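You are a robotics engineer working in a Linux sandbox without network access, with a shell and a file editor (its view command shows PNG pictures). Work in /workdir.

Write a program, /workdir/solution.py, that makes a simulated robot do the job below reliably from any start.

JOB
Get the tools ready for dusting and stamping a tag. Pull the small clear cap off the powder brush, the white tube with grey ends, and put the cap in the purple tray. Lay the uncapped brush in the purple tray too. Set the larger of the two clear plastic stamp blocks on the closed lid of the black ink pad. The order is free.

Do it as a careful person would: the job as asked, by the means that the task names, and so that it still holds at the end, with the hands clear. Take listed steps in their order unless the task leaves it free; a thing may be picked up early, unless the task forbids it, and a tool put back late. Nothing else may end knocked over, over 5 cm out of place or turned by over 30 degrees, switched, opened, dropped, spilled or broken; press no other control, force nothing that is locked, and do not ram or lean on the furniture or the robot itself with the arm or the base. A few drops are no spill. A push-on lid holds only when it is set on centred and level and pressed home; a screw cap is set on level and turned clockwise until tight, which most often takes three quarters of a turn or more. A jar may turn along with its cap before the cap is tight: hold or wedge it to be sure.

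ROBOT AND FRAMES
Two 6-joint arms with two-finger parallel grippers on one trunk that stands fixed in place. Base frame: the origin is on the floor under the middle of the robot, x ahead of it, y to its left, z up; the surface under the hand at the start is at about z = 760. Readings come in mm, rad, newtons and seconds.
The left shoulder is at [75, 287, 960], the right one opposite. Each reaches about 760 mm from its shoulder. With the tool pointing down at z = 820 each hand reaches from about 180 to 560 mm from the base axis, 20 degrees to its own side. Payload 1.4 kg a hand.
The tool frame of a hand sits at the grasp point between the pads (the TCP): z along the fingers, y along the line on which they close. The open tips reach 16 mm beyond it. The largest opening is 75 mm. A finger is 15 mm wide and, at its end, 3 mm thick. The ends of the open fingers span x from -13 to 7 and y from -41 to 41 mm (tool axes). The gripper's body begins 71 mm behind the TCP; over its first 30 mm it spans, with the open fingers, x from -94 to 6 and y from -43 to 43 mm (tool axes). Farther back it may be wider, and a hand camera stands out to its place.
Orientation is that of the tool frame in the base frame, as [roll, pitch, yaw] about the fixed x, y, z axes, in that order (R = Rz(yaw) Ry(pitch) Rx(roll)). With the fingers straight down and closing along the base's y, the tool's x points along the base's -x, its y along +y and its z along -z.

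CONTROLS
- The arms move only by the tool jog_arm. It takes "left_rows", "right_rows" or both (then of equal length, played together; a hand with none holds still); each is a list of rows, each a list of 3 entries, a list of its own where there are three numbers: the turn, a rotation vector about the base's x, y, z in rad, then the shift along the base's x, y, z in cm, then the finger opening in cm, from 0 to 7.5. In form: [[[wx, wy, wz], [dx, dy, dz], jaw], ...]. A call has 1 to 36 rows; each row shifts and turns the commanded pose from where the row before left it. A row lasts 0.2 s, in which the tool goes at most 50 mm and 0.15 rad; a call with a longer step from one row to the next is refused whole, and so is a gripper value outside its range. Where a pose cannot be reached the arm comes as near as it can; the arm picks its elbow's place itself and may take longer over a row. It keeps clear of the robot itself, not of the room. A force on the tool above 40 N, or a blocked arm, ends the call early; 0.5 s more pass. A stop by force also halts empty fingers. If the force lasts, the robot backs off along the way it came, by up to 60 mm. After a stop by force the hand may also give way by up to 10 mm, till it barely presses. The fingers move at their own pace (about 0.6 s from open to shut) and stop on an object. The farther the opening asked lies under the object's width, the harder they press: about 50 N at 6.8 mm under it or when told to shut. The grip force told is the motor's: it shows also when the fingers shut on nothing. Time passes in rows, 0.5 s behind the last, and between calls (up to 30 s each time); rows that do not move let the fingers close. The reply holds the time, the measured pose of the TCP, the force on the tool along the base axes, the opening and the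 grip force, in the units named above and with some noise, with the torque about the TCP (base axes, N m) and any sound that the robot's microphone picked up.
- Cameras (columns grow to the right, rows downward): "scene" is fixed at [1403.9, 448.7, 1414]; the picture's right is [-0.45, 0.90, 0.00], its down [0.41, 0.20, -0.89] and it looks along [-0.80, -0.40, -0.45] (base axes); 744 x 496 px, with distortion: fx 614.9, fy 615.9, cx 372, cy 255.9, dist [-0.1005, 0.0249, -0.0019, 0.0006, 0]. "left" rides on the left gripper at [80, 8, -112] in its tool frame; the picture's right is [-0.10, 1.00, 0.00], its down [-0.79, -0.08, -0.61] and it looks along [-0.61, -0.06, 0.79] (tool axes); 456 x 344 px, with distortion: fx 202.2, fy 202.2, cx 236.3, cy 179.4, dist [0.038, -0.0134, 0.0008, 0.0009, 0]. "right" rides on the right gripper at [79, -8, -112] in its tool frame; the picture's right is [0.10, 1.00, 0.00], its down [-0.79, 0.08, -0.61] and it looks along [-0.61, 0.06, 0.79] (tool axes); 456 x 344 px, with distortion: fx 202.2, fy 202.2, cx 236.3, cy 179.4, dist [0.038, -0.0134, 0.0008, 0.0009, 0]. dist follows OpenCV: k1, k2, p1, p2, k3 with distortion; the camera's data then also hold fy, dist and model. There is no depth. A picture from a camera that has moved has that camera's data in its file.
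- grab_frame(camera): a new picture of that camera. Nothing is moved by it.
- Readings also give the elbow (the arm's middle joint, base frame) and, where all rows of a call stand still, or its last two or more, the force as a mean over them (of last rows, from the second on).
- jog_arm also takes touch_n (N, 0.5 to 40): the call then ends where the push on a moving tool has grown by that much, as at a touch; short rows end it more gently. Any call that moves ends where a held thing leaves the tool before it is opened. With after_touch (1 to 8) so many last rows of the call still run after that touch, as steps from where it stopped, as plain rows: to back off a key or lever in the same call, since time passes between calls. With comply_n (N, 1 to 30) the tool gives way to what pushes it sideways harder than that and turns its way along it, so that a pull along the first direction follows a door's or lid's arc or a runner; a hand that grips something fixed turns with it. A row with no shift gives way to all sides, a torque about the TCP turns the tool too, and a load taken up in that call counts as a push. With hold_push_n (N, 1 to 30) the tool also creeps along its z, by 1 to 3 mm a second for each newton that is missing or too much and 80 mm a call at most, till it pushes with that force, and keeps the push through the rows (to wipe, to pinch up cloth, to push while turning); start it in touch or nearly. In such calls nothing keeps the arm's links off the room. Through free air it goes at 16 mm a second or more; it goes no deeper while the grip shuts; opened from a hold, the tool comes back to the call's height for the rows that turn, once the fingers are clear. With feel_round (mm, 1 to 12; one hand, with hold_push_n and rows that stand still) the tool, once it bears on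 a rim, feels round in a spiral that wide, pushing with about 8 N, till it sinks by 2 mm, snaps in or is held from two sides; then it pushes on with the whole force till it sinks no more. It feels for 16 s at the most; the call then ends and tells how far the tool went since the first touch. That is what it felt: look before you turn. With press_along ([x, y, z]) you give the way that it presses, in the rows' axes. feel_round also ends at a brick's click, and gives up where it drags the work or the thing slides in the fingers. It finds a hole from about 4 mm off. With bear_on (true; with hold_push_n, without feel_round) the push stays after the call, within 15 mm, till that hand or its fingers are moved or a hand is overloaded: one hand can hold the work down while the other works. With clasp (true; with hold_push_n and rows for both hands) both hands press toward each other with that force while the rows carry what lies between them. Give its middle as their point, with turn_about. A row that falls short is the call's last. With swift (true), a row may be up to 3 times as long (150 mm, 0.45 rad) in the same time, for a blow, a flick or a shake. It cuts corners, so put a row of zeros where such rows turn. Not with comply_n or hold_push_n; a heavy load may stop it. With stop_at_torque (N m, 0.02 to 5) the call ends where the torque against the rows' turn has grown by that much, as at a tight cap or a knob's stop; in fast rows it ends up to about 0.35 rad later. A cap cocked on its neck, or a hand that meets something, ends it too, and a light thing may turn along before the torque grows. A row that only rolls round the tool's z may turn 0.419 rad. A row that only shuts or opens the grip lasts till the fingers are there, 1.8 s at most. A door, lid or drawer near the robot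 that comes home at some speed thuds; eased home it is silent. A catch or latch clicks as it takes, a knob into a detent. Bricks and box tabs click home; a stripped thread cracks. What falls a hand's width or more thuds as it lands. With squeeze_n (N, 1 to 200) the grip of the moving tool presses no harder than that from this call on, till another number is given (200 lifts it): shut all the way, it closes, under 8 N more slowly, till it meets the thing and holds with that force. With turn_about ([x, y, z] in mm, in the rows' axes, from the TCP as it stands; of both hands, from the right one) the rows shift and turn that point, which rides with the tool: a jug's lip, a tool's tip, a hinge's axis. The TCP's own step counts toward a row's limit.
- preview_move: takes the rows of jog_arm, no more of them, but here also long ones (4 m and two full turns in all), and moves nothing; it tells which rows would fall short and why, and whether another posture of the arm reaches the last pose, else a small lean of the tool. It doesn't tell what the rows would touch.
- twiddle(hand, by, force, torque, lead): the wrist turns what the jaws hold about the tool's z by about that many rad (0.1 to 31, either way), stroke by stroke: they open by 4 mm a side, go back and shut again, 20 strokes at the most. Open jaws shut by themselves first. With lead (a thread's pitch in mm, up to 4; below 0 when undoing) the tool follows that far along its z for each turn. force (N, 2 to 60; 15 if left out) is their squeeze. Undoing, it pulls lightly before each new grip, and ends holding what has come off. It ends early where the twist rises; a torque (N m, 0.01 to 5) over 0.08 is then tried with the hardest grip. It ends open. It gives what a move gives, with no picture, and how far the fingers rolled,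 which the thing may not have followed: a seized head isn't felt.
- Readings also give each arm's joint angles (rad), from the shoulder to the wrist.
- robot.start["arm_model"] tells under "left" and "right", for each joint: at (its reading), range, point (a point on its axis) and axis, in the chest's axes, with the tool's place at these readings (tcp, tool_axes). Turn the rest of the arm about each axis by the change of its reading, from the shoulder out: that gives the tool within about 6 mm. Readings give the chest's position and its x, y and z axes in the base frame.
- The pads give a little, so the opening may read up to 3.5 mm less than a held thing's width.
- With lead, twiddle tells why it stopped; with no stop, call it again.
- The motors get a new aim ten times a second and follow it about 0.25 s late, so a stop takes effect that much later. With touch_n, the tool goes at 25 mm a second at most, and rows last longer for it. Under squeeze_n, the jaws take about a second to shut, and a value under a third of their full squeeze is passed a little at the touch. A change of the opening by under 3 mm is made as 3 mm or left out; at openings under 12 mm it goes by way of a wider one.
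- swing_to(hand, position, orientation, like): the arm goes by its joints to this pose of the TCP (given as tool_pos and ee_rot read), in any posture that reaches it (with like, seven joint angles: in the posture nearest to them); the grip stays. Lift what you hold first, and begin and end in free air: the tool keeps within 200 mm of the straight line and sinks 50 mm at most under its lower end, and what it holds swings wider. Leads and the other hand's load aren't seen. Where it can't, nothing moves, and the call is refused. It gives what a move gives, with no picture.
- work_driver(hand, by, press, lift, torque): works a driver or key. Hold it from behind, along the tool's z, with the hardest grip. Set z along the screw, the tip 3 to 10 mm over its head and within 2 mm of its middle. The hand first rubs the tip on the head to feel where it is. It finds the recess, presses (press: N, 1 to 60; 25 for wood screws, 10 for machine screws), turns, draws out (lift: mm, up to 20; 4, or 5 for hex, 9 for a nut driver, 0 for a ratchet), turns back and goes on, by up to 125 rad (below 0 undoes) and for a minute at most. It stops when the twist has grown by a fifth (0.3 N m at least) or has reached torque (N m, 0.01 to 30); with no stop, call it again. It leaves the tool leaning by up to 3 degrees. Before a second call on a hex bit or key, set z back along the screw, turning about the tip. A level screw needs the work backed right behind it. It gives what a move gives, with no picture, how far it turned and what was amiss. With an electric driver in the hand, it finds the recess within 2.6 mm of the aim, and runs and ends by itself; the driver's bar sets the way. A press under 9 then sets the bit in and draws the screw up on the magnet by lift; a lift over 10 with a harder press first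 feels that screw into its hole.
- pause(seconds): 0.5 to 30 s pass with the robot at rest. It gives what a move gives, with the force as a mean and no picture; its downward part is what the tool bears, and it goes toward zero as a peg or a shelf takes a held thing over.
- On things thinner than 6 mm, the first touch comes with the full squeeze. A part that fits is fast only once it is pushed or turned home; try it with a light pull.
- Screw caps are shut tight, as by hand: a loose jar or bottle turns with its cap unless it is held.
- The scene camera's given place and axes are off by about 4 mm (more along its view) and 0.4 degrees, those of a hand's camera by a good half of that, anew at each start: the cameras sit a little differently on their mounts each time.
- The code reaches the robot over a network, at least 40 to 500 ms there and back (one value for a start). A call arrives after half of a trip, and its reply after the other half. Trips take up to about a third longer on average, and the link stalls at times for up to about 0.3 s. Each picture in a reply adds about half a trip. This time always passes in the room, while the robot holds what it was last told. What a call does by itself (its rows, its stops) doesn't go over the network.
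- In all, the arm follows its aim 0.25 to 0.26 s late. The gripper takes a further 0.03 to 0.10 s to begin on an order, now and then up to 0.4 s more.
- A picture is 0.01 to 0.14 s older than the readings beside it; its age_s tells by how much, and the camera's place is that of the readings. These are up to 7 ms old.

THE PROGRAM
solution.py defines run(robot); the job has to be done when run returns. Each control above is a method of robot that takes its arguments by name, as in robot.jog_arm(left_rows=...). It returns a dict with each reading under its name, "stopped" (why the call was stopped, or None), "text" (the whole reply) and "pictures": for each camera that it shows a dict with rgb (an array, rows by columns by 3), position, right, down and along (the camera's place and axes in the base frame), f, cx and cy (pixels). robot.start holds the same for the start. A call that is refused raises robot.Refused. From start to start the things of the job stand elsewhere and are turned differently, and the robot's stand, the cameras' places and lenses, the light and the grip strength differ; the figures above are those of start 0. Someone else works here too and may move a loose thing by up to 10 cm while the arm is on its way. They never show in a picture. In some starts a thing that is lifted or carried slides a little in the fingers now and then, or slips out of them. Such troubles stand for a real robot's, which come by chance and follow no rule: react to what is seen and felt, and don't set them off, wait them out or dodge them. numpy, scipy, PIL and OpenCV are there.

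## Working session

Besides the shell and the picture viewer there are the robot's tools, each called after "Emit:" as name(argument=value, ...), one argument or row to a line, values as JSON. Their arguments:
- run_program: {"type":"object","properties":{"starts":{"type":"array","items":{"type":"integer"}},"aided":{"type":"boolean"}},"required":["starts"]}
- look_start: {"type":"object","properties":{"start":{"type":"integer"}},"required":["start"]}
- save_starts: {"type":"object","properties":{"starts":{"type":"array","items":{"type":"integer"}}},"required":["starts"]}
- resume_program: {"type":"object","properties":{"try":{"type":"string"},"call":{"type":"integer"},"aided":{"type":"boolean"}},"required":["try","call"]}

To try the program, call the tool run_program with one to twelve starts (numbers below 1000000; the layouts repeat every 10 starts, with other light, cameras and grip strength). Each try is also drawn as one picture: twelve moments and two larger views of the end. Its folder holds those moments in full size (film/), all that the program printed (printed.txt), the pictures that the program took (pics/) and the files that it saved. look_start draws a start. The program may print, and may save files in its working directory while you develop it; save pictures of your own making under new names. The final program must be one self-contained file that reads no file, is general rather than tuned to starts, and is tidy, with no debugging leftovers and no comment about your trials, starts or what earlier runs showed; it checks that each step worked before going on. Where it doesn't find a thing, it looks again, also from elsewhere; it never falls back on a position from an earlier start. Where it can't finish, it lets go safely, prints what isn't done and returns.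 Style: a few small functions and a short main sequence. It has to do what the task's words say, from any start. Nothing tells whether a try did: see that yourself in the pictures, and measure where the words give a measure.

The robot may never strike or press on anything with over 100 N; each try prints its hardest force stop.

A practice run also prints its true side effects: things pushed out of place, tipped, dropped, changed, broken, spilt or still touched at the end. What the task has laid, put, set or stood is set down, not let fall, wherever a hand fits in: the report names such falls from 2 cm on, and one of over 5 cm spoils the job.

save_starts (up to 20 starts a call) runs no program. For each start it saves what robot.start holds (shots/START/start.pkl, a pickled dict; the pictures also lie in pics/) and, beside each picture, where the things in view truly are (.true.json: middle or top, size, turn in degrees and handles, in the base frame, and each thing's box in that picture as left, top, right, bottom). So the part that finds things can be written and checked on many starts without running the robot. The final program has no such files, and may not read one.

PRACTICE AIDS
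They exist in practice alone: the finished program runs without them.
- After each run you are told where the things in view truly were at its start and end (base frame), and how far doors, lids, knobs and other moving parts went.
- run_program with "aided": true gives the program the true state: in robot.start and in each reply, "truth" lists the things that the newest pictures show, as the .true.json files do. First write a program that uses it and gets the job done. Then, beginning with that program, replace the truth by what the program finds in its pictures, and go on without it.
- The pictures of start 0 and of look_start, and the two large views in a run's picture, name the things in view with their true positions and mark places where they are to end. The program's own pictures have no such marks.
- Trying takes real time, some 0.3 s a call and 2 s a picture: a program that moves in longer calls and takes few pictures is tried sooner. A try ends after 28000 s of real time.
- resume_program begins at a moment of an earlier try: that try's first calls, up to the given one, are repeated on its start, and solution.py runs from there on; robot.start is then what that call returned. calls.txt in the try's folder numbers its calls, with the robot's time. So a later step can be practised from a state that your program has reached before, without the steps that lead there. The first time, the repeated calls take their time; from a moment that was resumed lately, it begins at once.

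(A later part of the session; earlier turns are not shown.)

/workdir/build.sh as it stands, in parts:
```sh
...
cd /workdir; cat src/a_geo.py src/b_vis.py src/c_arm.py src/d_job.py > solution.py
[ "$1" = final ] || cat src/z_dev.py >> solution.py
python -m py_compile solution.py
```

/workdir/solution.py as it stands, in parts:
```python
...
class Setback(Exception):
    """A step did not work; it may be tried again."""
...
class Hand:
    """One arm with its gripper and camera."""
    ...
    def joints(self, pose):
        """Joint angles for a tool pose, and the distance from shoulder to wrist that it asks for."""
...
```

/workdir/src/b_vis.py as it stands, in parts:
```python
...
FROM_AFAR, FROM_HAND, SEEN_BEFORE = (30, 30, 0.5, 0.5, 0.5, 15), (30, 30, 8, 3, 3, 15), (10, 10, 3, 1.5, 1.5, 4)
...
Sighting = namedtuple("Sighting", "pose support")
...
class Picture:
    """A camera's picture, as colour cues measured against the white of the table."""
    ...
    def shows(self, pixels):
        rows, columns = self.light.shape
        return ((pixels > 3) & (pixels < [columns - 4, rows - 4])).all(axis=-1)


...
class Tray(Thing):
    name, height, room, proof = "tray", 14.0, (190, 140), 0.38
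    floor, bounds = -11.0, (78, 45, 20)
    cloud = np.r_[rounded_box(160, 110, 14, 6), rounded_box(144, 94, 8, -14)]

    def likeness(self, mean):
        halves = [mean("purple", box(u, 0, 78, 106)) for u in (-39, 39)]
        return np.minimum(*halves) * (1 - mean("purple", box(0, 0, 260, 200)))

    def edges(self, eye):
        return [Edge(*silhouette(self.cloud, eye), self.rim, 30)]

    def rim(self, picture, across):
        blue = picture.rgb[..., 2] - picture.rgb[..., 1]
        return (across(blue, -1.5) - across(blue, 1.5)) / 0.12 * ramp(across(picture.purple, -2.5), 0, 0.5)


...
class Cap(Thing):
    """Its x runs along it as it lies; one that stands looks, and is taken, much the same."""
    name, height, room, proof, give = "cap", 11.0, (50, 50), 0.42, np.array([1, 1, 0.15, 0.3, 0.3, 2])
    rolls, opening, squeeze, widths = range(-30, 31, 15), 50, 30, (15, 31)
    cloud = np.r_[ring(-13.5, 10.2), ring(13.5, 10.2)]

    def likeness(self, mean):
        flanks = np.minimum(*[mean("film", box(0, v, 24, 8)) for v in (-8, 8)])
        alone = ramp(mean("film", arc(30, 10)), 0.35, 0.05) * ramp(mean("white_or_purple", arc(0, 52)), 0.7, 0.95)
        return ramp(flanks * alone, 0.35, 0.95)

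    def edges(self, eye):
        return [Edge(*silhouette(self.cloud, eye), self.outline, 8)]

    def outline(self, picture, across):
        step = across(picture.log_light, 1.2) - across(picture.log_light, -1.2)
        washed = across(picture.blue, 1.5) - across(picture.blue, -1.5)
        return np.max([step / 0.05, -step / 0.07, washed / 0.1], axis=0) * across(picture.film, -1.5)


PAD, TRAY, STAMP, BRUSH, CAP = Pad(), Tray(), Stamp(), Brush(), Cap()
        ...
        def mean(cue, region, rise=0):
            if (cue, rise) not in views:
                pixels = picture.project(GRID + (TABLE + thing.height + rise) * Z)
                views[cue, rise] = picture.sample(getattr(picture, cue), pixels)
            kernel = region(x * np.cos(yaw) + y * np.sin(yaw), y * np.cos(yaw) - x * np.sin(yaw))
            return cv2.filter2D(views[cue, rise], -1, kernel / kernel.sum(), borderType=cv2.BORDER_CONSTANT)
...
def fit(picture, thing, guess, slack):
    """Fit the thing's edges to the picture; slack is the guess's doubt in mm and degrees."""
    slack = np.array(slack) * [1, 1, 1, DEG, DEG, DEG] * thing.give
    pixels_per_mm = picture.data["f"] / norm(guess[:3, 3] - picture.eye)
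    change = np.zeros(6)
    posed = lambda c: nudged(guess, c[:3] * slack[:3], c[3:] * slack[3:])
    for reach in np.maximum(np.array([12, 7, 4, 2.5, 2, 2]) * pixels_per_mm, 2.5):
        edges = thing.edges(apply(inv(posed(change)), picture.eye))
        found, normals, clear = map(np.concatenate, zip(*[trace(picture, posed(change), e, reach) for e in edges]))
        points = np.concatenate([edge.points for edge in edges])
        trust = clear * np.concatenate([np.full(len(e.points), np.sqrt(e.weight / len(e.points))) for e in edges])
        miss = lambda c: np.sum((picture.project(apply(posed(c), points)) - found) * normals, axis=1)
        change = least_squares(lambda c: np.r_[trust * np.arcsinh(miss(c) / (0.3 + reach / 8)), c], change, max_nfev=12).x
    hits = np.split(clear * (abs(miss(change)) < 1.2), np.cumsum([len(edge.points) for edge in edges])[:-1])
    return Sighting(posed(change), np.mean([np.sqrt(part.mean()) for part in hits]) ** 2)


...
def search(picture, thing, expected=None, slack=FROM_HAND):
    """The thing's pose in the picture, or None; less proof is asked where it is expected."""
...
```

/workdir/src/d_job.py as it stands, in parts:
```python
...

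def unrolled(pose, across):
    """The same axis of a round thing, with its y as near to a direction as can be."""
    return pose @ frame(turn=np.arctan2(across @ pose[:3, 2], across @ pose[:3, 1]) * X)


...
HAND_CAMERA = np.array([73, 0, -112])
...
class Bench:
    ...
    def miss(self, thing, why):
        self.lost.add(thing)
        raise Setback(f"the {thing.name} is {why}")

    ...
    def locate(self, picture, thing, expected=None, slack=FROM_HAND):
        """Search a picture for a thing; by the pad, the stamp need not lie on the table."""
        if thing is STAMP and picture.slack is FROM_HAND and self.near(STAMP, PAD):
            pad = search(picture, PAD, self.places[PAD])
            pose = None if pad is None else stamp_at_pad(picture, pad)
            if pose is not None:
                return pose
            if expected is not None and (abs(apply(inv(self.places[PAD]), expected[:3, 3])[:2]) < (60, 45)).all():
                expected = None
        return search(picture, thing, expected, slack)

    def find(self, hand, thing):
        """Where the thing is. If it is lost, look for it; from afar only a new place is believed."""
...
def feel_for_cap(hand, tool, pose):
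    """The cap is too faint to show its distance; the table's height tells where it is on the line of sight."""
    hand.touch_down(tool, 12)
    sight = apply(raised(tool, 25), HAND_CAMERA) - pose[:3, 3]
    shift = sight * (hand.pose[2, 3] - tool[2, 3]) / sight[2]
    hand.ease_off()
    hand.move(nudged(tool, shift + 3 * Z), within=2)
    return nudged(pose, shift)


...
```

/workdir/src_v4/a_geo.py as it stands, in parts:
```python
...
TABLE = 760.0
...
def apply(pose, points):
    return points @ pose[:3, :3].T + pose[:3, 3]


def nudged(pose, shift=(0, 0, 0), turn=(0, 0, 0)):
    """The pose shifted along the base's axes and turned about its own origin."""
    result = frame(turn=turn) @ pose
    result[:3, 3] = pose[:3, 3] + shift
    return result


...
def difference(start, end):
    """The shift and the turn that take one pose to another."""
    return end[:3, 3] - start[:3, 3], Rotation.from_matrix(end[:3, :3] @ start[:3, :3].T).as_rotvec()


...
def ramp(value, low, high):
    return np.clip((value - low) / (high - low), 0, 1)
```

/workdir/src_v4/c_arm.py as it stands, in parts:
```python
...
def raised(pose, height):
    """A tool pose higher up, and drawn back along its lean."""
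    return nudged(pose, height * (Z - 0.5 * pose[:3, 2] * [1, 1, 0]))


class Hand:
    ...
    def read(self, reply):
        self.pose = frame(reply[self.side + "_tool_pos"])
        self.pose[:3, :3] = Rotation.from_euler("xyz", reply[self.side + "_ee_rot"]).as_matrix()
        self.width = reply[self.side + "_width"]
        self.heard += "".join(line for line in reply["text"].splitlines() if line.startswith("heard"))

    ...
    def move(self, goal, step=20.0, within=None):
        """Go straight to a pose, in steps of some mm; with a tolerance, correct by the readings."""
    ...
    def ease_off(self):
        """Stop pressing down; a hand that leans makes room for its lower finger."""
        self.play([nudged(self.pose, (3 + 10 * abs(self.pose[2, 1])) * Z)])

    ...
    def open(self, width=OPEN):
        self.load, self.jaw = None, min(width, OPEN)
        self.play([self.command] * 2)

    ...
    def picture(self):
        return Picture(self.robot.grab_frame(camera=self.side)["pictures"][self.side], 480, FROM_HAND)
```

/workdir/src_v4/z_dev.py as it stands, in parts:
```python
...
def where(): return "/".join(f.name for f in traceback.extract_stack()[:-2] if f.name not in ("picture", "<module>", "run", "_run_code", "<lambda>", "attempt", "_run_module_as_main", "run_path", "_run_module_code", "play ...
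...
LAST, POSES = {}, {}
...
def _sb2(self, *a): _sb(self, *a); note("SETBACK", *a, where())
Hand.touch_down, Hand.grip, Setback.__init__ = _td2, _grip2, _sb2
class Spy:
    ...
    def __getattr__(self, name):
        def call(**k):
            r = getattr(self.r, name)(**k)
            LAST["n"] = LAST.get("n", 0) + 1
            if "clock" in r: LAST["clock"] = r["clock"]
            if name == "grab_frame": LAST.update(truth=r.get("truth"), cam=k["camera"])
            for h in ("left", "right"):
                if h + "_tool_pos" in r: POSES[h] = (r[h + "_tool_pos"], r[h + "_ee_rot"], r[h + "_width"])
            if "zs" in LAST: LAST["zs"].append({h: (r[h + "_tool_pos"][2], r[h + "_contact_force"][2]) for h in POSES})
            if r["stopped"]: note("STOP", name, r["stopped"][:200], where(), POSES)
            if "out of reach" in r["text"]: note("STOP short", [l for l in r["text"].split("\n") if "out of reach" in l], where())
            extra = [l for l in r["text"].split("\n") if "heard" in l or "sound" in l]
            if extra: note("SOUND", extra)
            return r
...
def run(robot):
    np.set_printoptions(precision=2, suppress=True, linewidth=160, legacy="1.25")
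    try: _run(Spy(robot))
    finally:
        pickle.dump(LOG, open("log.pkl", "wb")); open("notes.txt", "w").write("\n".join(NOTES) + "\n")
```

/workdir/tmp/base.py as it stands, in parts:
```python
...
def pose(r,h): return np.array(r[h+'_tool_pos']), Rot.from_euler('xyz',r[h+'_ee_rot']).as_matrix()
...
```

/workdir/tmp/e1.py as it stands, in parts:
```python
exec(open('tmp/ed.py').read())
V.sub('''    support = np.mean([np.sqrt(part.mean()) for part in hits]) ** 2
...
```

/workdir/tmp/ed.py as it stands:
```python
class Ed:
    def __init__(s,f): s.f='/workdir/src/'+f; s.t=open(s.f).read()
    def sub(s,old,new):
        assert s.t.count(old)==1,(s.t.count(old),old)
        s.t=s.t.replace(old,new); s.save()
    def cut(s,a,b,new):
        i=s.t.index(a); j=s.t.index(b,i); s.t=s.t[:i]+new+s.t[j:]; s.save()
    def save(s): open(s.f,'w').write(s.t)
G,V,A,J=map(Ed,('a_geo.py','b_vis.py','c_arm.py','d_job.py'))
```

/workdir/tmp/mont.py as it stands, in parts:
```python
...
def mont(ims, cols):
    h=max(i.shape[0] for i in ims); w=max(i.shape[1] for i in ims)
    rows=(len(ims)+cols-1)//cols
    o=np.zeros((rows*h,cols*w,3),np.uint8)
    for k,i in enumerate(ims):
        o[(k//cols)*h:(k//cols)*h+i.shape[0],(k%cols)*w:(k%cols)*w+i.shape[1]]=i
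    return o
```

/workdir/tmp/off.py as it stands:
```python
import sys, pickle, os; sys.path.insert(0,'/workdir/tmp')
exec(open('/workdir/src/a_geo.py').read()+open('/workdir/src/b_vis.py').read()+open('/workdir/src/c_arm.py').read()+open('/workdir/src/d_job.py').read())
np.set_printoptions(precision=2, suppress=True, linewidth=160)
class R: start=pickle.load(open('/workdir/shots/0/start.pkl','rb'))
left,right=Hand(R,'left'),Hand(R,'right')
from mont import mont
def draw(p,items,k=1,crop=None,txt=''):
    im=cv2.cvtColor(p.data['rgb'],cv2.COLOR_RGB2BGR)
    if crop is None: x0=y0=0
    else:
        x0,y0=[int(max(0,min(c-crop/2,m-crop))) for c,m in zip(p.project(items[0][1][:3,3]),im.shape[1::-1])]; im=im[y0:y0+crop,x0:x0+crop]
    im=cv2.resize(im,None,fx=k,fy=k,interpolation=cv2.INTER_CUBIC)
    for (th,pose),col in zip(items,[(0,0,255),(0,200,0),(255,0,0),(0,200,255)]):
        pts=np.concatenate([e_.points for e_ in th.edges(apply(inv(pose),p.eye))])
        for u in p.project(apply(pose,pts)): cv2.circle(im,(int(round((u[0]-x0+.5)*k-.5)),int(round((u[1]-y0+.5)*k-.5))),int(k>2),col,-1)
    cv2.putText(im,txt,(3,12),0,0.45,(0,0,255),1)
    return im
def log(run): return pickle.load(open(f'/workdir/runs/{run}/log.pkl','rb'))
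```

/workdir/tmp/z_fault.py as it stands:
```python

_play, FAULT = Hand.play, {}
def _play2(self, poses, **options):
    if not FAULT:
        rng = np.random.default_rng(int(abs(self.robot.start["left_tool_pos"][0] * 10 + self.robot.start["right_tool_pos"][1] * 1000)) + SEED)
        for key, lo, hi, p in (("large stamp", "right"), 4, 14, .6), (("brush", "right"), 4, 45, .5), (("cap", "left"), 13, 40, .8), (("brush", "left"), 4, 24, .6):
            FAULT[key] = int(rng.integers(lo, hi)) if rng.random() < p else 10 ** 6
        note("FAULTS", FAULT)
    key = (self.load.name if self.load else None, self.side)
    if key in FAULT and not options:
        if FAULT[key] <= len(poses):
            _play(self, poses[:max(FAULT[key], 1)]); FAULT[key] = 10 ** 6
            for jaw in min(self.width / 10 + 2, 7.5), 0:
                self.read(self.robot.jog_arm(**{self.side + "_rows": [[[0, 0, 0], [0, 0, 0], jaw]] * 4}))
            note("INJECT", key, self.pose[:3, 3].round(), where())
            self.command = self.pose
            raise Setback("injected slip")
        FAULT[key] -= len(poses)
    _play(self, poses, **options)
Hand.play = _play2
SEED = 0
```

View /workdir/tmp/m0.png

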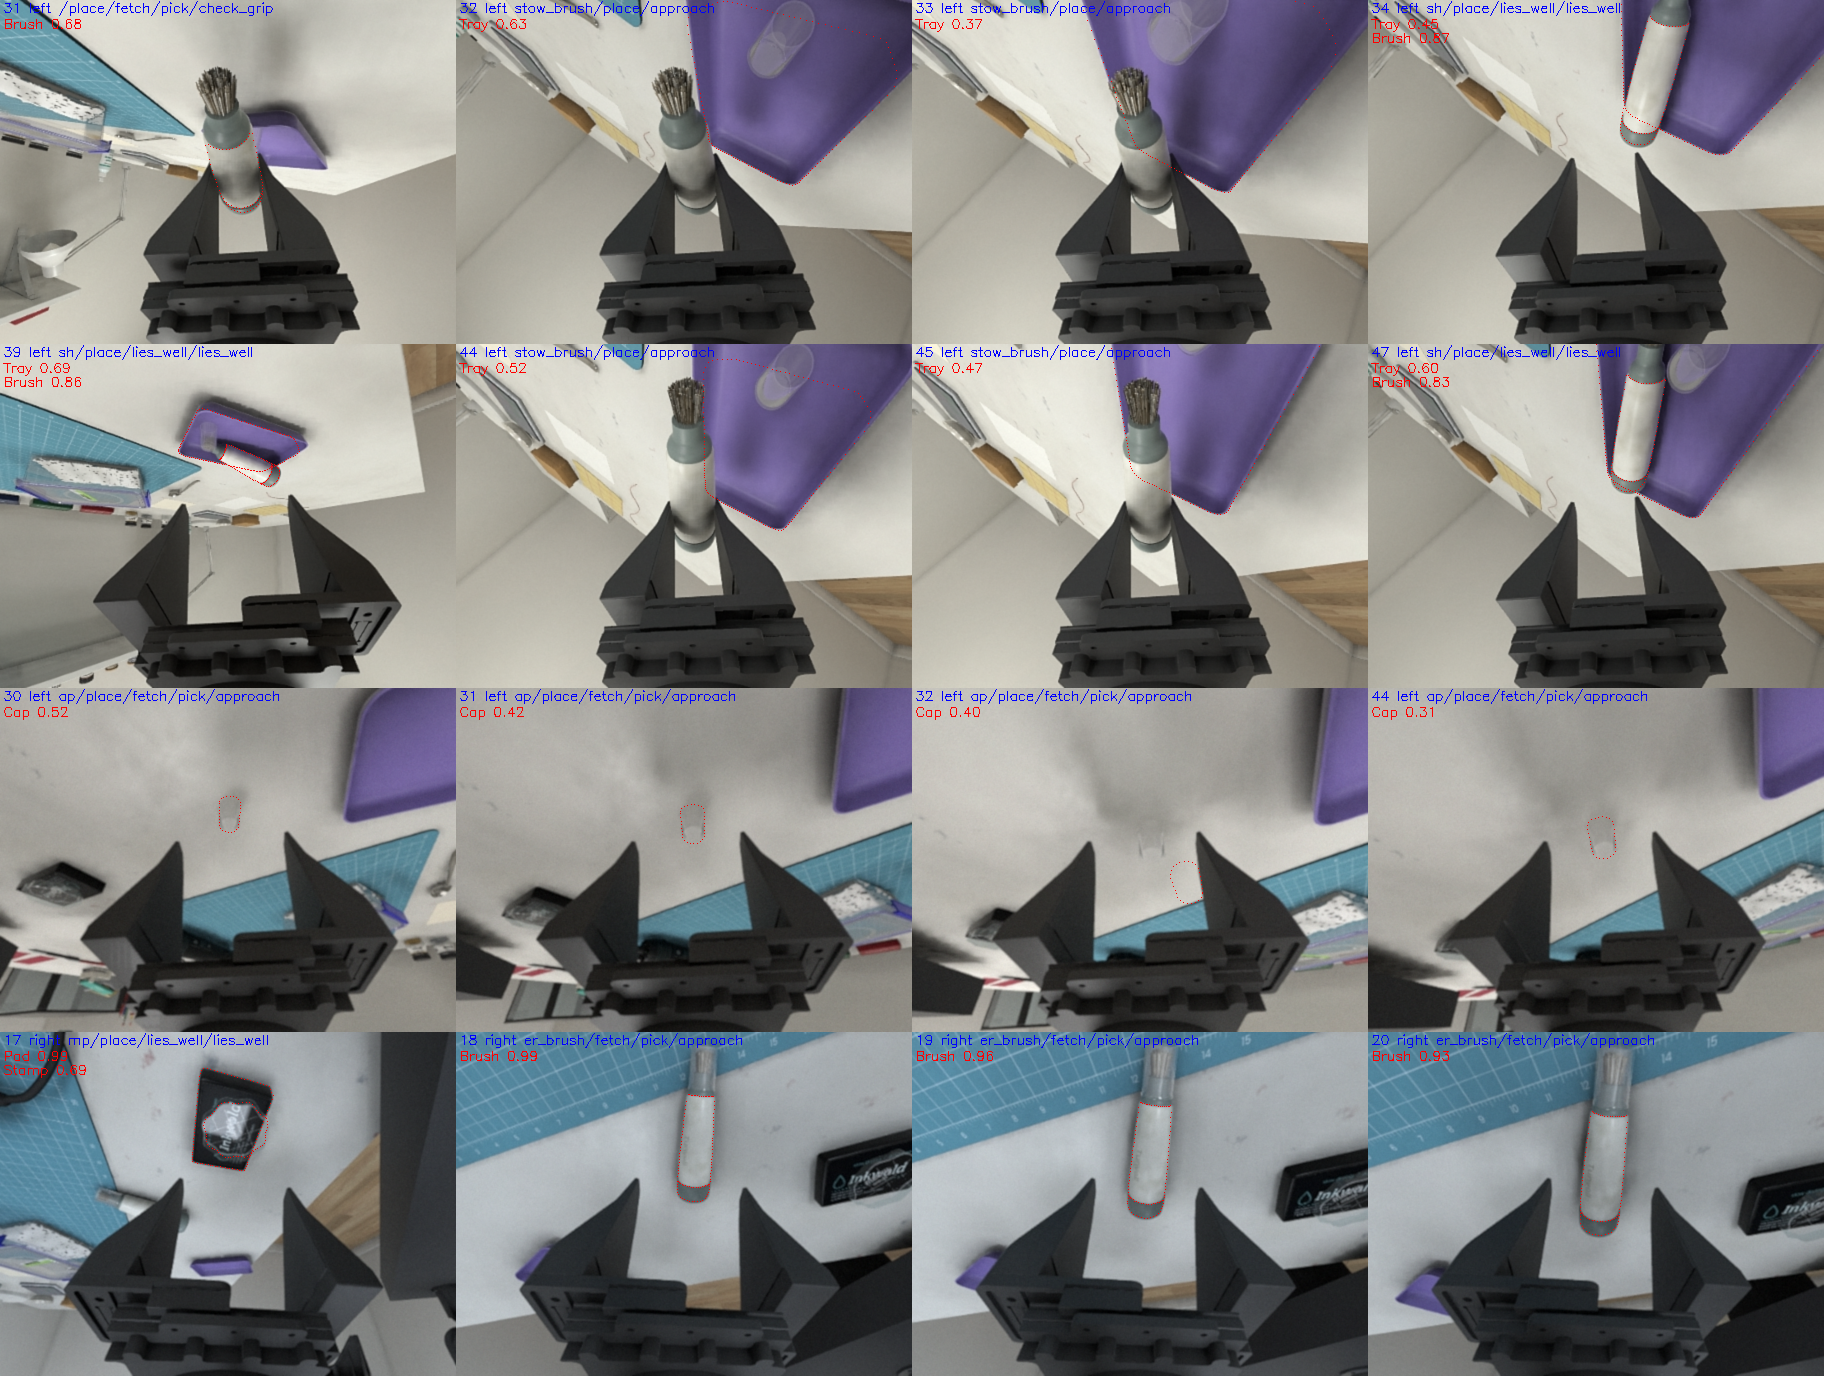

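```bash
cd /workdir && sed -n 98,113p runs/024_start23/calls.txt | cut -c1-330; ls runs/024_start23; cat > tmp/pg.py <<'EOF'
import glob,re,numpy as np,sys
for th in 'brush','large stamp':
    V=[]
    for f in sorted(glob.glob('/workdir/runs/0*/notes.txt')):
        if f.split('/')[-2]<sys.argv[1]: continue
        N=open(f).read().splitlines()
        for i,l in enumerate(N):
            if 'pregrip' in l:
                g=[m for m in N[i+1:i+3] if ' grip ' in m]
                if g and th in g[0]:
                    a=[list(map(float,x.split())) for x in re.findall(r'\[([-\d. ]+)\]',l)]
                    V.append((f.split('/')[-2],a,g[0].split()[-1],l.split()[4]))
    z=np.array([v[1][-1][2] for v in V]); print(th,len(V),np.percentile(z,[0,10,50,90,95,100]))
    for v in sorted(V,key=lambda v:-v[1][-1][2])[:6]: print('  ',v)
EOF
python tmp/pg.py 016
```

```text
98 154.2 s jog_arm
99 155.0 s jog_arm
100 155.1 s grab_frame
101 156.5 s jog_arm
102 157.3 s jog_arm
103 158.3 s jog_arm
104 159.1 s jog_arm
105 160.7 s jog_arm
106 161.4 s jog_arm
107 162.3 s jog_arm
108 163.1 s jog_arm
109 163.9 s jog_arm
110 166.3 s jog_arm
111 167.4 s pause
112 169.1 s jog_arm
113 170.2 s pause
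calls.txt
film
film.png
log.pkl
notes.txt
pics
printed.txt
solution.py
brush 67 [-0.2   5.26  7.9  16.9  19.25 24.6 ]
   ('019_start12', [[0.0, -0.7, -3.7], [-21.0, 13.0], [-9.5, -2.2, 24.6]], '30.5', 'left')
   ('022_start43', [[1.6, 1.0, 9.5], [-5.0, 3.0], [11.2, -2.1, 23.5]], '29.0', 'right')
   ('024_start23', [[1.3, 1.0, 6.0], [-5.0, 1.0], [10.8, 1.4, 21.3]], '25.5', 'right')
   ('022_start41', [[1.4, 1.2, 3.6], [-6.0, -8.0], [12.0, 1.9, 19.7]], '30.6', 'right')
   ('024_start49', [[1.3, 0.6, 5.3], [-5.0, 2.0], [10.5, -1.1, 18.2]], '29.6', 'right')
   ('023_start34', [[-3.3, -1.1, 0.5], [-5.0, -16.0], [11.3, -4.2, 17.8]], '29.6', 'right')
large stamp 51 [10.1  10.7  13.1  16.2  17.35 18.4 ]
   ('016_start12', [[-0.6, -2.1, -4.0], [-22.0, 2.0], [1.3, 2.0, 18.4]], '60.0', 'right')
   ('016_start11', [[-2.8, -2.2, -2.3], [-17.0, 4.0], [-0.9, -0.1, 18.0]], '59.6', 'right')
   ('018_start24', [[0.6, 0.0, -1.0], [-25.0, -2.0], [0.1, 0.5, 17.8]], '59.7', 'right')
   ('022_start41', [[-1.0, -1.8, 0.3], [3.0, 4.0], [-7.2, -0.4, 16.9]], '59.4', 'right')
   ('022_start43', [[-1.9, -0.4, -0.9], [-10.0, -0.0], [-2.1, 2.0, 16.5]], '61.0', 'right')
   ('018_start17', [[-2.7, -2.0, -1.3], [2.0, 0.0], [-7.5, -0.5, 16.2]], '61.5', 'right')
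```

```bash
cd /workdir && python - <<'EOF'
s=open('src/z_dev.py').read()
s=s.replace('''Hand.touch_down, Hand.grip, Setback.__init__ =''','''TRACE, _pl = [], Hand.play
def _pl2(self, poses, **k):
    try: _pl(self, poses, **k)
    finally: TRACE.append(f"{LAST.get('n')} {self.side} rows {len(poses)} cmd {self.command[:3, 3].round(1)} at {self.pose[:3, 3].round(1)} lead {np.degrees(self.joints(self.command)[0] - self.joints(self.pose)[0]).round(1)} F {LAST['reply'][self.side + '_contact_force']} w {self.width} {where()[-40:]}")
Hand.play = _pl2
Hand.touch_down, Hand.grip, Setback.__init__ =''')
s=s.replace('''            if "clock" in r:''','''            LAST["reply"] = r
            if "clock" in r:''')
s=s.replace('''open("notes.txt", "w")''','''open("trace.txt", "w").write("\\n".join(TRACE) + "\\n"); open("notes.txt", "w")''')
open('src/z_dev.py','w').write(s)
EOF
./build.sh && cat tmp/z_fault.py >> solution.py && cat >> solution.py <<'EOF'
def pull_cap(hand, brush): raise SystemError
def stow_cap(bench): raise SystemError
_ob = offer_brush
def offer_brush(bench):
    _ob(bench); raise KeyboardInterrupt
_r2 = run
def run(robot):
    try: _r2(robot)
    except KeyboardInterrupt: pass
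EOF
python -m py_compile solution.py
```

```text
(no output)
```

Emit:
run_program(
  starts=[23],
  aided=true,
)

```text
start 23: the program ran to its end; ended at 144 s after 96 calls; force stops 0; side effects: powder brush is still touched; picture: runs/025_start23/film.png
truly, at the start (base frame, mm): anti-static powder brush middle [472.0, -137.0, 776.0], turned -143.0 degrees; powder tray top [532.0, 168.0, 763.0], turned -21.0 degrees; large clear stamp middle [369.0, 47.0, 766.0], turned -142.0 degrees; ink pad lid middle [290.0, -191.0, 772.0], turned -135.0 degrees; gel pen middle [162.0, -621.0, 764.0], turned -137.0 degrees; heat tool cord middle [399.0, -616.0, 768.0]; tweezer arm middle [489.0, -485.0, 768.0], turned to -0.0 degrees (shut 0.0, open 4.0); cross-lock tweezers middle [507.0, -493.0, 770.0], turned -51.0 degrees; powder tray middle [532.0, 168.0, 770.0], turned -21.0 degrees; gel pen middle [226.0, -704.0, 764.0], turned -128.0 degrees; heat tool middle [539.0, -397.0, 792.0], turned -35.0 degrees; heat tool switch middle [531.0, -357.0, 792.0], turned to -0.0 degrees (shut 0.0, open -22.0); watermark ink pad middle [290.0, -191.0, 767.0], turned -135.0 degrees; wire stand middle [593.0, -435.0, 773.0], turned to -0.0 degrees (shut 0.0, open 62.0); brush cap middle [494.0, -187.0, 774.0], turned -143.0 degrees
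truly, at the end (base frame, mm): anti-static powder brush middle [428.0, -36.0, 853.0], turned -54.0 degrees; powder tray top [532.0, 168.0, 763.0], turned -21.0 degrees; large clear stamp middle [286.0, -193.0, 784.0], turned -128.0 degrees; ink pad lid middle [290.0, -191.0, 772.0], turned -135.0 degrees; brush cap middle [414.0, -2.0, 893.0], turned -54.0 degrees; watermark ink pad middle [290.0, -191.0, 767.0], turned -135.0 degrees; powder tray middle [532.0, 168.0, 770.0], turned -21.0 degrees; powder box lid middle [741.0, -151.0, 815.0], turned -108.0 degrees; heat tool switch middle [531.0, -357.0, 792.0], turned to -0.0 degrees (shut 0.0, open -22.0); embossing powder box middle [741.0, -151.0, 789.0], turned -108.0 degrees; left powder box latch middle [770.0, -63.0, 811.0], turned to -0.0 degrees (shut 0.0, open 100.0); right powder box latch middle [712.0, -239.0, 811.0], turned to -0.0 degrees (shut 0.0, open 100.0); heat tool middle [539.0, -397.0, 792.0], turned -35.0 degrees; craft mat middle [672.0, -318.0, 761.0], turned -135.0 degrees; heart tag middle [713.0, -351.0, 763.0], turned -114.0 degrees; wire stand middle [593.0, -435.0, 773.0], turned to -0.0 degrees (shut 0.0, open 62.0)
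truly, parts that move: tweezer arm turns from 0 (shut) to 4 (open) degrees: -0 at the start, -0 to -0 on the way, -0 at the end; heat tool switch turns from 0 (shut) to -22 (open) degrees: -0 at the start, -0 to -0 on the way, -0 at the end; wire stand turns from 0 (shut) to 62 (open) degrees: -0 at the start, -0 to -0 on the way, -0 at the end; right powder box latch turns from 0 (shut) to 100 (open) degrees: -0 at the start, -0 to -0 on the way, -0 at the end; left powder box latch turns from 0 (shut) to 100 (open) degrees: -0 at the start, -0 to -0 on the way, -0 at the end
Setback while trying to set the large stamp on the ink pad: injected slip
```

```bash
cd /workdir && grep pregrip runs/025_start23/notes.txt; grep -n "offer_brush\|fetch/pick" runs/025_start23/trace.txt | tail -24 | cut -c1-190
```

```text
[20 t35 p6] pregrip right lag [2.4 1.2 7.3] strain 0.00 pitch/roll [-0. -0.] in tool [-1.2 -1.5 11.5]
[47 t82 p12] pregrip right lag [ 0.5  3.7 10.3] strain 0.00 pitch/roll [-11.   1.] in tool [-2.  -0.2 12.3]
[86 t126 p18] pregrip right lag [ 3.1  1.5 10.1] strain 0.00 pitch/roll [-4.  1.] in tool [10.1 -1.3  8.1]
25:40 right rows 1 cmd [354.6  44.8 819.9] at [358.   45.1 826.6] lead [ 0.3  0.3  1.  -0.8 -0.3  0.8] F [3.0, 2.9, 0.9] w 74.9 mp/place/fetch/pick/approach/move/_play2
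26:42 right rows 2 cmd [358.   41.7 796.7] at [360.4  45.8 809.5] lead [-0.1  1.3  0.8 -0.8 -0.  -0.1] F [-0.9, 0.9, 1.3] w 74.9 mp/place/fetch/pick/approach/move/_play2
27:43 right rows 1 cmd [359.3  44.9 797.6] at [360.1  46.4 805.6] lead [ 0.   0.7  0.6 -0.9 -0.3  0.5] F [3.5, 3.3, -0.7] w 74.9 mp/place/fetch/pick/approach/move/_play2
28:45 right rows 1 cmd [365.8  45.7 804.7] at [363.5  45.4 801.2] lead [-0.2 -0.7  0.4 -0.6  0.1  0.1] F [-1.9, -0.9, -1.2] w 74.9 set_stamp/place/fetch/pick/move/_play2
29:46 right rows 3 cmd [362.3  43.4 773.5] at [363.2  46.9 783.5] lead [-0.2  0.9  0.7 -0.9 -0.2  0.4] F [0.2, 0.1, 1.2] w 74.9 set_stamp/place/fetch/pick/move/_play2
30:47 right rows 1 cmd [362.9  41.5 770.2] at [363.4  45.2 780.5] lead [-0.2  1.3  0.1 -0.3 -0.4  0.6] F [0.6, 0.2, 1.6] w 74.9 set_stamp/place/fetch/pick/move/_play2
31:48 right rows 3 cmd [362.9  41.5 770.2] at [363.9  44.8 779.1] lead [-0.1  1.1  0.1 -0.2 -0.3  0.4] F [0.4, 1.1, 1.7] w 61.2 tamp/place/fetch/pick/_grip2/grip/_play2
32:50 right rows 4 cmd [365.5  46.7 830.7] at [364.1  44.6 823.1] lead [ 0.1 -1.1  0.2 -0.1 -0.3  0.6] F [-0.4, -0.4, -2.2] w 61.2 set_stamp/place/fetch/pick/move/_play2
50:72 right rows 2 cmd [ 270.3 -381.9  951. ] at [ 269.7 -379.2  954.3] lead [-0.1  0.1  0.6 -1.1 -0.7  0.1] F [0.0, 1.3, -1.5] w 74.9 brush/offer_brush/fetch/pick/open/_play2
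51:73 right rows 23 cmd [ 469.7 -120.9  854.8] at [ 469.4 -121.7  861.2] lead [ 0.1  0.1  1.4 -1.8 -0.2 -0.4] F [-8.5, -5.5, -1.2] w 74.9 _brush/fetch/pick/approach/travel/_play2
52:75 right rows 2 cmd [ 466.  -130.7  815.7] at [ 470.5 -127.9  825.4] lead [-0.3 -0.3  2.7 -2.2  0.6 -0.1] F [0.3, -0.4, 1.4] w 74.9 er_brush/fetch/pick/approach/move/_play2
53:77 right rows 1 cmd [ 464.  -133.1  795.3] at [ 467.  -129.8  802.9] lead [-0.2 -0.2  2.2 -2.1 -0.   0.5] F [-3.0, -1.5, 0.6] w 74.9 er_brush/fetch/pick/approach/move/_play2
54:78 right rows 1 cmd [ 466.8 -131.1  804.7] at [ 466.1 -130.5  801.3] lead [-0.2 -1.2  1.3 -1.2  0.1  0.7] F [-0.3, 0.1, -0.3] w 74.9 er_brush/fetch/pick/approach/move/_play2
55:79 right rows 1 cmd [ 477.6 -125.1  816.5] at [ 474.4 -125.8  811.2] lead [-0.1 -1.1  0.7 -1.1  0.1  0.7] F [3.5, 1.4, -1.1] w 74.9 er_brush/fetch/pick/approach/move/_play2
56:80 right rows 1 cmd [ 468.7 -130.3  798.8] at [ 472.5 -127.2  807.2] lead [-0.2  0.4  1.3 -1.   0.1  0. ] F [1.3, 1.3, 1.8] w 74.9 er_brush/fetch/pick/approach/move/_play2
57:82 right rows 1 cmd [ 466.6 -128.1  803.7] at [ 466.8 -129.6  802.6] lead [ 0.3 -0.9  1.5 -1.6 -0.3  0.6] F [6.5, 3.0, -2.4] w 58.9 brush/offer_brush/fetch/pick/move/_play2
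58:83 right rows 1 cmd [ 466.2 -127.6  805.1] at [ 466.7 -128.5  802.9] lead [ 0.3 -1.2  1.6 -1.6 -0.4  0.8] F [4.2, 1.5, -1.5] w 58.9 brush/offer_brush/fetch/pick/move/_play2
59:84 right rows 1 cmd [ 467.3 -130.1  806.5] at [ 465.9 -129.9  804. ] lead [-0.  -0.7  0.7 -0.9 -0.3  0.7] F [4.1, 1.7, -1.9] w 58.9 brush/offer_brush/fetch/pick/move/_play2
60:85 right rows 1 cmd [ 468.1 -127.4  800.7] at [ 470.7 -127.3  809.3] lead [ 0.2  0.6  1.1 -1.3 -0.1  0.2] F [-4.9, -3.5, 0.3] w 58.9 brush/offer_brush/fetch/pick/move/_play2
61:86 right rows 4 cmd [ 464.4 -130.   773. ] at [ 467.5 -128.5  783.1] lead [ 0.   0.6  1.5 -1.9 -0.   0.4] F [-0.7, -0.8, 1.9] w 58.9 brush/offer_brush/fetch/pick/move/_play2
62:87 right rows 3 cmd [ 464.4 -130.   773. ] at [ 466.  -129.4  781. ] lead [ 0.   0.5  1.1 -1.6 -0.1  0.4] F [-3.7, -1.7, 1.5] w 29.6 ffer_brush/fetch/pick/_grip2/grip/_play2
63:89 right rows 4 cmd [ 468.4 -128.2  832.2] at [ 465.8 -129.5  827.4] lead [-0.  -1.3  1.1 -1.5  0.1  0.1] F [2.2, 0.3, -2.3] w 29.6 brush/offer_brush/fetch/pick/move/_play2
64:92 right rows 2 cmd [ 469.1 -127.9  858.9] at [ 466.4 -129.4  854.6] lead [ 0.  -1.1  1.  -1.4 -0.   0. ] F [-0.2, -0.9, -2.7] w 29.6 ncap/offer_brush/offer_brush/move/_play2
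65:94 right rows 40 cmd [431.6 -46.1 845.6] at [432.3 -44.8 851.5] lead [-0.3  1.1  0.  -0.   0.9  0.2] F [-0.2, 0.3, 1.4] w 29.6 ap/offer_brush/offer_brush/travel/_play2
```

```bash
cd /workdir && head -24 runs/025_start23/trace.txt | cut -c1-150; grep -h "STOP" runs/019_start12/notes.txt | cut -c1-200; grep "pregrip" runs/01[6-9]*/notes.txt | sed 's/.*lag \(\[[^]]*\]\).*/\1/' | tr -d '[]' | awk '{print $3}' | sort -n | tr '\n' ' '
```

```text
1 left rows 16 cmd [269.2 380.8 950.7] at [270.9 377.8 950.1] lead [ 0.8 -0.4  0.2  0.  -0.1  0.7] F [5.5, 0.2, 1.6] w 74.9 regroup/park/travel/_play2
2 right rows 7 cmd [ 269.8 -378.7  950.7] at [ 269.8 -380.3  950.2] lead [ 0.3 -0.3  0.2 -0.1  0.   0.5] F [1.5, -1.2, 0.6] w 74.9 regroup/park/travel
5 right rows 8 cmd [ 327.8 -274.9  918.7] at [ 324.3 -277.2  920.5] lead [ 0.2  0.8 -0.5 -0.4  0.3  0.2] F [-3.3, -2.9, 0.2] w 74.9 nd/views/<genexpr>
7 right rows 2 cmd [ 327.8 -274.9  918.7] at [ 324.3 -277.   920.5] lead [ 0.2  0.8 -0.4 -0.4  0.3  0.2] F [-2.6, -1.3, -0.1] w 74.9 set_stamp/place/f
8 right rows 20 cmd [369.6  64.7 848.8] at [369.6  64.1 851.4] lead [ 0.2  0.8 -0.8  0.4 -0.4  0.2] F [-6.2, -9.1, -1.3] w 74.9 /place/fetch/pick/appr
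10 right rows 20 cmd [360.8  47.4 863. ] at [359.5  47.9 859.1] lead [-0.2 -0.5 -0.1  0.2 -0.   0.3] F [3.6, 4.1, -0.2] w 74.9 /place/fetch/pick/appro
12 right rows 3 cmd [367.9  49.5 821.5] at [366.6  47.8 826.3] lead [-0.1  1.4 -1.4  0.4  0.4 -0.3] F [0.0, 0.5, 0.9] w 74.9 mp/place/fetch/pick/appro
13 right rows 1 cmd [367.   53.4 820. ] at [367.8  50.3 824.6] lead [ 0.2  1.3 -1.3  0.4  0.4  0.1] F [-7.2, -5.8, 0.0] w 74.9 mp/place/fetch/pick/app
15 right rows 1 cmd [360.6  48.9 793.5] at [363.9  48.1 801.3] lead [ 0.3  1.1 -0.2 -0.   0.2  0.6] F [2.1, 1.2, 1.9] w 74.9 mp/place/fetch/pick/appro
16 right rows 1 cmd [366.4  53.8 811.6] at [364.4  49.4 804.3] lead [ 0.2 -0.8 -0.3 -0.1 -0.1  0.6] F [5.7, 4.3, -2.2] w 74.9 mp/place/fetch/pick/appr
18 right rows 1 cmd [363.6  52.3 804.4] at [364.3  49.8 803.2] lead [ 0.3 -0.4  0.4 -0.6 -0.1  0. ] F [3.0, 1.5, -0.5] w 74.9 set_stamp/place/fetch/pi
19 right rows 1 cmd [366.1  55.  806.5] at [365.4  51.1 804. ] lead [ 0.3 -0.4  0.2 -0.8 -0.1  0.1] F [-2.0, -1.8, 0.0] w 74.9 set_stamp/place/fetch/p
20 right rows 3 cmd [364.1  50.7 774.8] at [366.5  51.9 782.1] lead [ 0.1  1.2 -0.5  0.3 -0.  -0.2] F [-0.7, -0.5, 2.1] w 74.9 set_stamp/place/fetch/p
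21 right rows 3 cmd [364.1  50.7 774.8] at [366.2  50.9 779.3] lead [ 0.2  0.8 -0.4  0.3  0.  -0.1] F [-2.2, -1.5, 0.9] w 60.4 tamp/place/fetch/pick/_
23 right rows 4 cmd [367.9  52.5 831.1] at [365.2  49.4 821.8] lead [ 0.  -0.5 -1.2  0.8  0.   0. ] F [0.8, 1.1, -2.6] w 60.4 set_stamp/place/fetch/pi
27 right rows 2 cmd [367.7  51.1 827.6] at [367.8  51.  827.7] lead [ 0.  0.  0. -0.  0.  0.] F [1.0, 4.2, 0.4] w 14.1 regroup/open/_play2
28 right rows 4 cmd [369.1  52.2 869.4] at [367.4  50.9 863.1] lead [-0.  -0.3 -0.9  0.6 -0.   0.1] F [0.3, 0.9, -0.9] w 14.1 regroup/withdraw/move/_p
29 right rows 2 cmd [368.7  52.3 901.9] at [367.1  51.4 898.4] lead [-0.  -0.5  0.1 -0.4 -0.  -0. ] F [-5.5, -6.5, -2.6] w 14.1 regroup/withdraw/move/
30 right rows 32 cmd [ 269.9 -380.9  950.6] at [ 270.9 -378.6  953.9] lead [-0.4 -0.4  1.1 -1.1 -0.2 -0.4] F [4.4, -0.3, 1.4] w 74.9 regroup/park/trav
32 right rows 23 cmd [300.1  20.  895.3] at [299.4  19.5 901.4] lead [ 0.1  0.9  0.2 -0.7 -0.6  0.6] F [-1.4, -4.5, 0.6] w 74.9 nd/views/<genexpr>/loo
34 right rows 2 cmd [300.1  20.  895.3] at [299.5  19.3 901.4] lead [ 0.2  1.   0.2 -0.6 -0.6  0.6] F [-0.3, -0.6, 0.8] w 74.9 set_stamp/place/fetch/p
35 right rows 22 cmd [368.6  50.4 846.9] at [368.7  51.6 853.8] lead [-0.4  1.   0.  -0.   0.7  0.7] F [-5.1, -5.6, 0.1] w 74.9 /place/fetch/pick/appr
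37 right rows 11 cmd [358.   50.1 852. ] at [358.5  50.1 860. ] lead [ 0.3  0.9  0.3 -0.6 -0.6 -0.2] F [1.1, -0.3, -0.3] w 74.9 /place/fetch/pick/appr
39 right rows 3 cmd [358.6  47.1 829.6] at [360.3  45.9 829.4] lead [ 0.3 -0.6  1.  -0.9 -0.1  0.3] F [7.2, 8.3, -0.6] w 74.9 mp/place/fetch/pick/appr
-7.5 -5.1 -4.1 -4. -3.7 -3.1 -2.7 -2.4 -2.3 -1.6 -1.6 -1.5 -1.3 -1. -0.8 -0.7 2. 3.7 4.4 4.6 5. 5.4 5.7 6.5 6.5 6.5 7.1 7.2 7.5 7.6 7.7 8.1 9.1 9.2 9.5 10.4 10.5 12.1 21.2 
```

```bash
cd /workdir && sed -i '/^            self.command = self.pose$/d' tmp/z_fault.py && cat > tmp/e2.py <<'EOF'
exec(open('tmp/ed.py').read())
V.sub('''    hits = np.split(clear * (abs(miss(change)) < 1.2), np.cumsum([len(edge.points) for edge in edges])[:-1])
    return Sighting(posed(change), np.mean([np.sqrt(part.mean()) for part in hits]) ** 2)''',
'''    tally = np.c_[clear * (abs(miss(change)) < 1.2), np.where(picture.shows(found), 1, 0.3)]
    parts = np.split(tally, np.cumsum([len(edge.points) for edge in edges])[:-1])
    return Sighting(posed(change), np.mean([np.sqrt(np.divide(*part.sum(axis=0))) for part in parts]) ** 2)''')
J.sub('''        return search(picture, thing, expected, slack)

    def find''','''        pose = search(picture, thing, expected, slack)
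        if thing is CAP and pose is not None:
            return along_sight(pose, picture.eye, TABLE + CAP.height - pose[2, 3])
        return pose

    def find''')
J.sub('''def unrolled(pose, across):''','''def along_sight(pose, eye, rise):
    """The pose slid toward an eye until it has risen by so much."""
    sight = eye - pose[:3, 3]
    return nudged(pose, sight * rise / sight[2])


def unrolled(pose, across):''')
J.sub('''    sight = apply(raised(tool, 25), HAND_CAMERA) - pose[:3, 3]
    shift = sight * (hand.pose[2, 3] - tool[2, 3]) / sight[2]
    hand.ease_off()
    hand.move(nudged(tool, shift + 3 * Z), within=2)
    return nudged(pose, shift)
''','''    felt = along_sight(pose, apply(raised(tool, 25), HAND_CAMERA), hand.pose[2, 3] - tool[2, 3])
    hand.ease_off()
    hand.move(nudged(tool, difference(pose, felt)[0] + 3 * Z), within=2)
    return felt
''')
V.sub('''range(-30, 31, 15), 50, 30, (15, 31)''','''range(-30, 31, 15), 50, 30, (16, 23)''')
V.sub('''floor, bounds = -11.0, (78, 45, 20)''','''floor, bounds = -11.0, (78, 50, 20)''')
EOF
python tmp/e2.py; cat > tmp/redo.py <<'EOF'
"""python tmp/redo.py THING from_run : redo the logged expected searches and show what changed"""
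exec(open('/workdir/tmp/off.py').read())
import glob
from multiprocessing import Pool
TH=globals()[sys.argv[1]]; D=[]
for d in sorted(glob.glob('/workdir/runs/0*_start*')):
    r=d.split('/')[-1]
    if r<sys.argv[2] or not os.path.exists(d+'/log.pkl'): continue
    prev=None
    for i,e in enumerate(log(r)):
        for n,exp,res,s in e['result']:
            if n==type(TH).__name__ and exp is not None and e['cam']!='scene' and not any(k in e['tag'] for k in('check_grip','pull_cap')) and s<0.8 and not (TH is STAMP and any(q[0]=='Pad' for q in e['result'])):
                D.append((f'{r[1:3]}_{r[9:]}.{i}',e['data'],exp,res,s,SEEN_BEFORE if prev==(i-1,e['tag']) else FROM_HAND))
            if n==type(TH).__name__: prev=(i,e['tag'])
def one(k):
    n,data,exp,res,s,slack=D[k]; p=Picture(data,480,FROM_HAND); r=search(p,TH,exp,slack)
    return r,(0 if r is None else fit(p,TH,r,(1,1,1,.3,.3,.3)).support)
if __name__=='__main__':
    with Pool(2) as P: R_=P.map(one,range(len(D)))
    ims=[]
    for (n,data,exp,res,s,slack),(r,s2) in zip(D,R_):
        if (r is None)!=(res is None) or (r is not None and norm(r[:3,3]-res[:3,3])>6):
            ims.append(draw(Picture(data),[(TH,exp if res is None else res)]+([] if r is None else [(TH,r)]),1,None,f'{n} {s:.2f}>{s2:.2f}'))
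            print(n,'exp',exp[:3,3].round(),'old',None if res is None else res[:3,3].round(),'new',None if r is None else r[:3,3].round(),'%.2f %.2f'%(s,s2))
    print(len(D),'sup old',np.percentile([d[4] for d in D],[5,10,25,50]),'new',np.percentile([r[1] for r in R_],[5,10,25,50]))
    if ims: cv2.imwrite('/workdir/tmp/m0.png',mont(ims[:16],4))
EOF
OMP_NUM_THREADS=1 python tmp/redo.py TRAY 019
```

```text
19_17.26 exp [655.  89. 774.] old [659.  93. 776.] new [673.  86. 772.] 0.66 0.83
19_17.27 exp [659.  93. 776.] old [658.  91. 777.] new [676.  82. 774.] 0.58 0.71
24_47.44 exp [676.  89. 774.] old [669. 123. 760.] new [662. 109. 763.] 0.52 0.58
24_48.29 exp [529. 167. 774.] old None new [588. 247. 793.] 0.00 0.60
81 sup old [0.42 0.45 0.54 0.63] new [0.47 0.52 0.61 0.7 ]
```

View /workdir/tmp/m0.png

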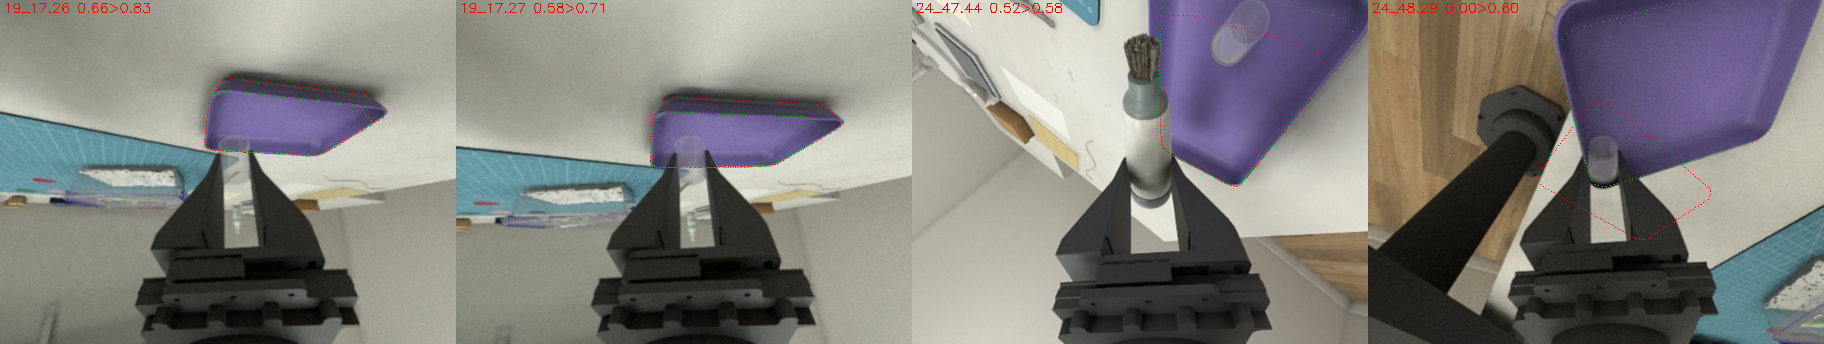

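```bash
cd /workdir && cat > tmp/e3.py <<'EOF'
exec(open('tmp/ed.py').read())
V.sub('''        return (across(blue, -1.5) - across(blue, 1.5)) / 0.12 * ramp(across(picture.purple, -2.5), 0, 0.5)''',
'''        inside = across(picture.purple, -2.5) - across(picture.purple, 3.5)
        return (across(blue, -1.5) - across(blue, 1.5)) / 0.1 * ramp(inside, 0, 0.5)''')
EOF
python tmp/e3.py; OMP_NUM_THREADS=1 python tmp/surv.py TRAY; sed -i 's/and s<0.8 and/and s<0.9 and/' tmp/redo.py; OMP_NUM_THREADS=1 python tmp/redo.py TRAY 019
```

```text
tray 40 pos [0.54 0.58 0.6  0.65 0.69] neg [0.   0.   0.07 0.32] err [ 6.57 17.75 32.58]
19_7.17 exp [653.  82. 774.] old [675.  85. 774.] new [660.  92. 777.] 0.85 0.74
19_7.18 exp [675.  85. 774.] old [675.  80. 776.] new [661.  87. 777.] 0.63 0.64
22_42.16 exp [621. 232. 774.] old [643. 225. 764.] new [637. 233. 766.] 0.83 0.75
23_34.38 exp [643. 240. 774.] old [671. 224. 777.] new [660. 229. 779.] 0.75 0.64
23_34.39 exp [671. 224. 777.] old [665. 221. 776.] new [658. 225. 777.] 0.74 0.68
23_44.31 exp [648. 214. 774.] old [670. 221. 776.] new [663. 225. 778.] 0.83 0.73
23_44.32 exp [670. 221. 776.] old [672. 223. 777.] new [663. 227. 778.] 0.71 0.67
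24_47.17 exp [640.  93. 774.] old [676.  82. 774.] new [664.  88. 775.] 0.82 0.74
24_47.18 exp [676.  82. 774.] old [673.  83. 773.] new [662.  89. 774.] 0.76 0.73
24_47.19 exp [673.  83. 773.] old [680.  78. 774.] new [664.  87. 776.] 0.60 0.60
24_47.20 exp [680.  78. 774.] old [672.  88. 776.] new [665.  92. 776.] 0.78 0.70
24_47.33 exp [664. 113. 772.] old [664. 108. 772.] new [660. 100. 773.] 0.37 0.49
24_47.39 exp [656.  96. 774.] old [676.  89. 772.] new [661.  94. 777.] 0.69 0.57
24_47.44 exp [676.  89. 774.] old [669. 123. 760.] new [662. 109. 764.] 0.52 0.56
24_48.29 exp [529. 167. 774.] old None new [588. 247. 793.] 0.00 0.62
102 sup old [0.44 0.47 0.57 0.68] new [0.49 0.56 0.64 0.72]
```

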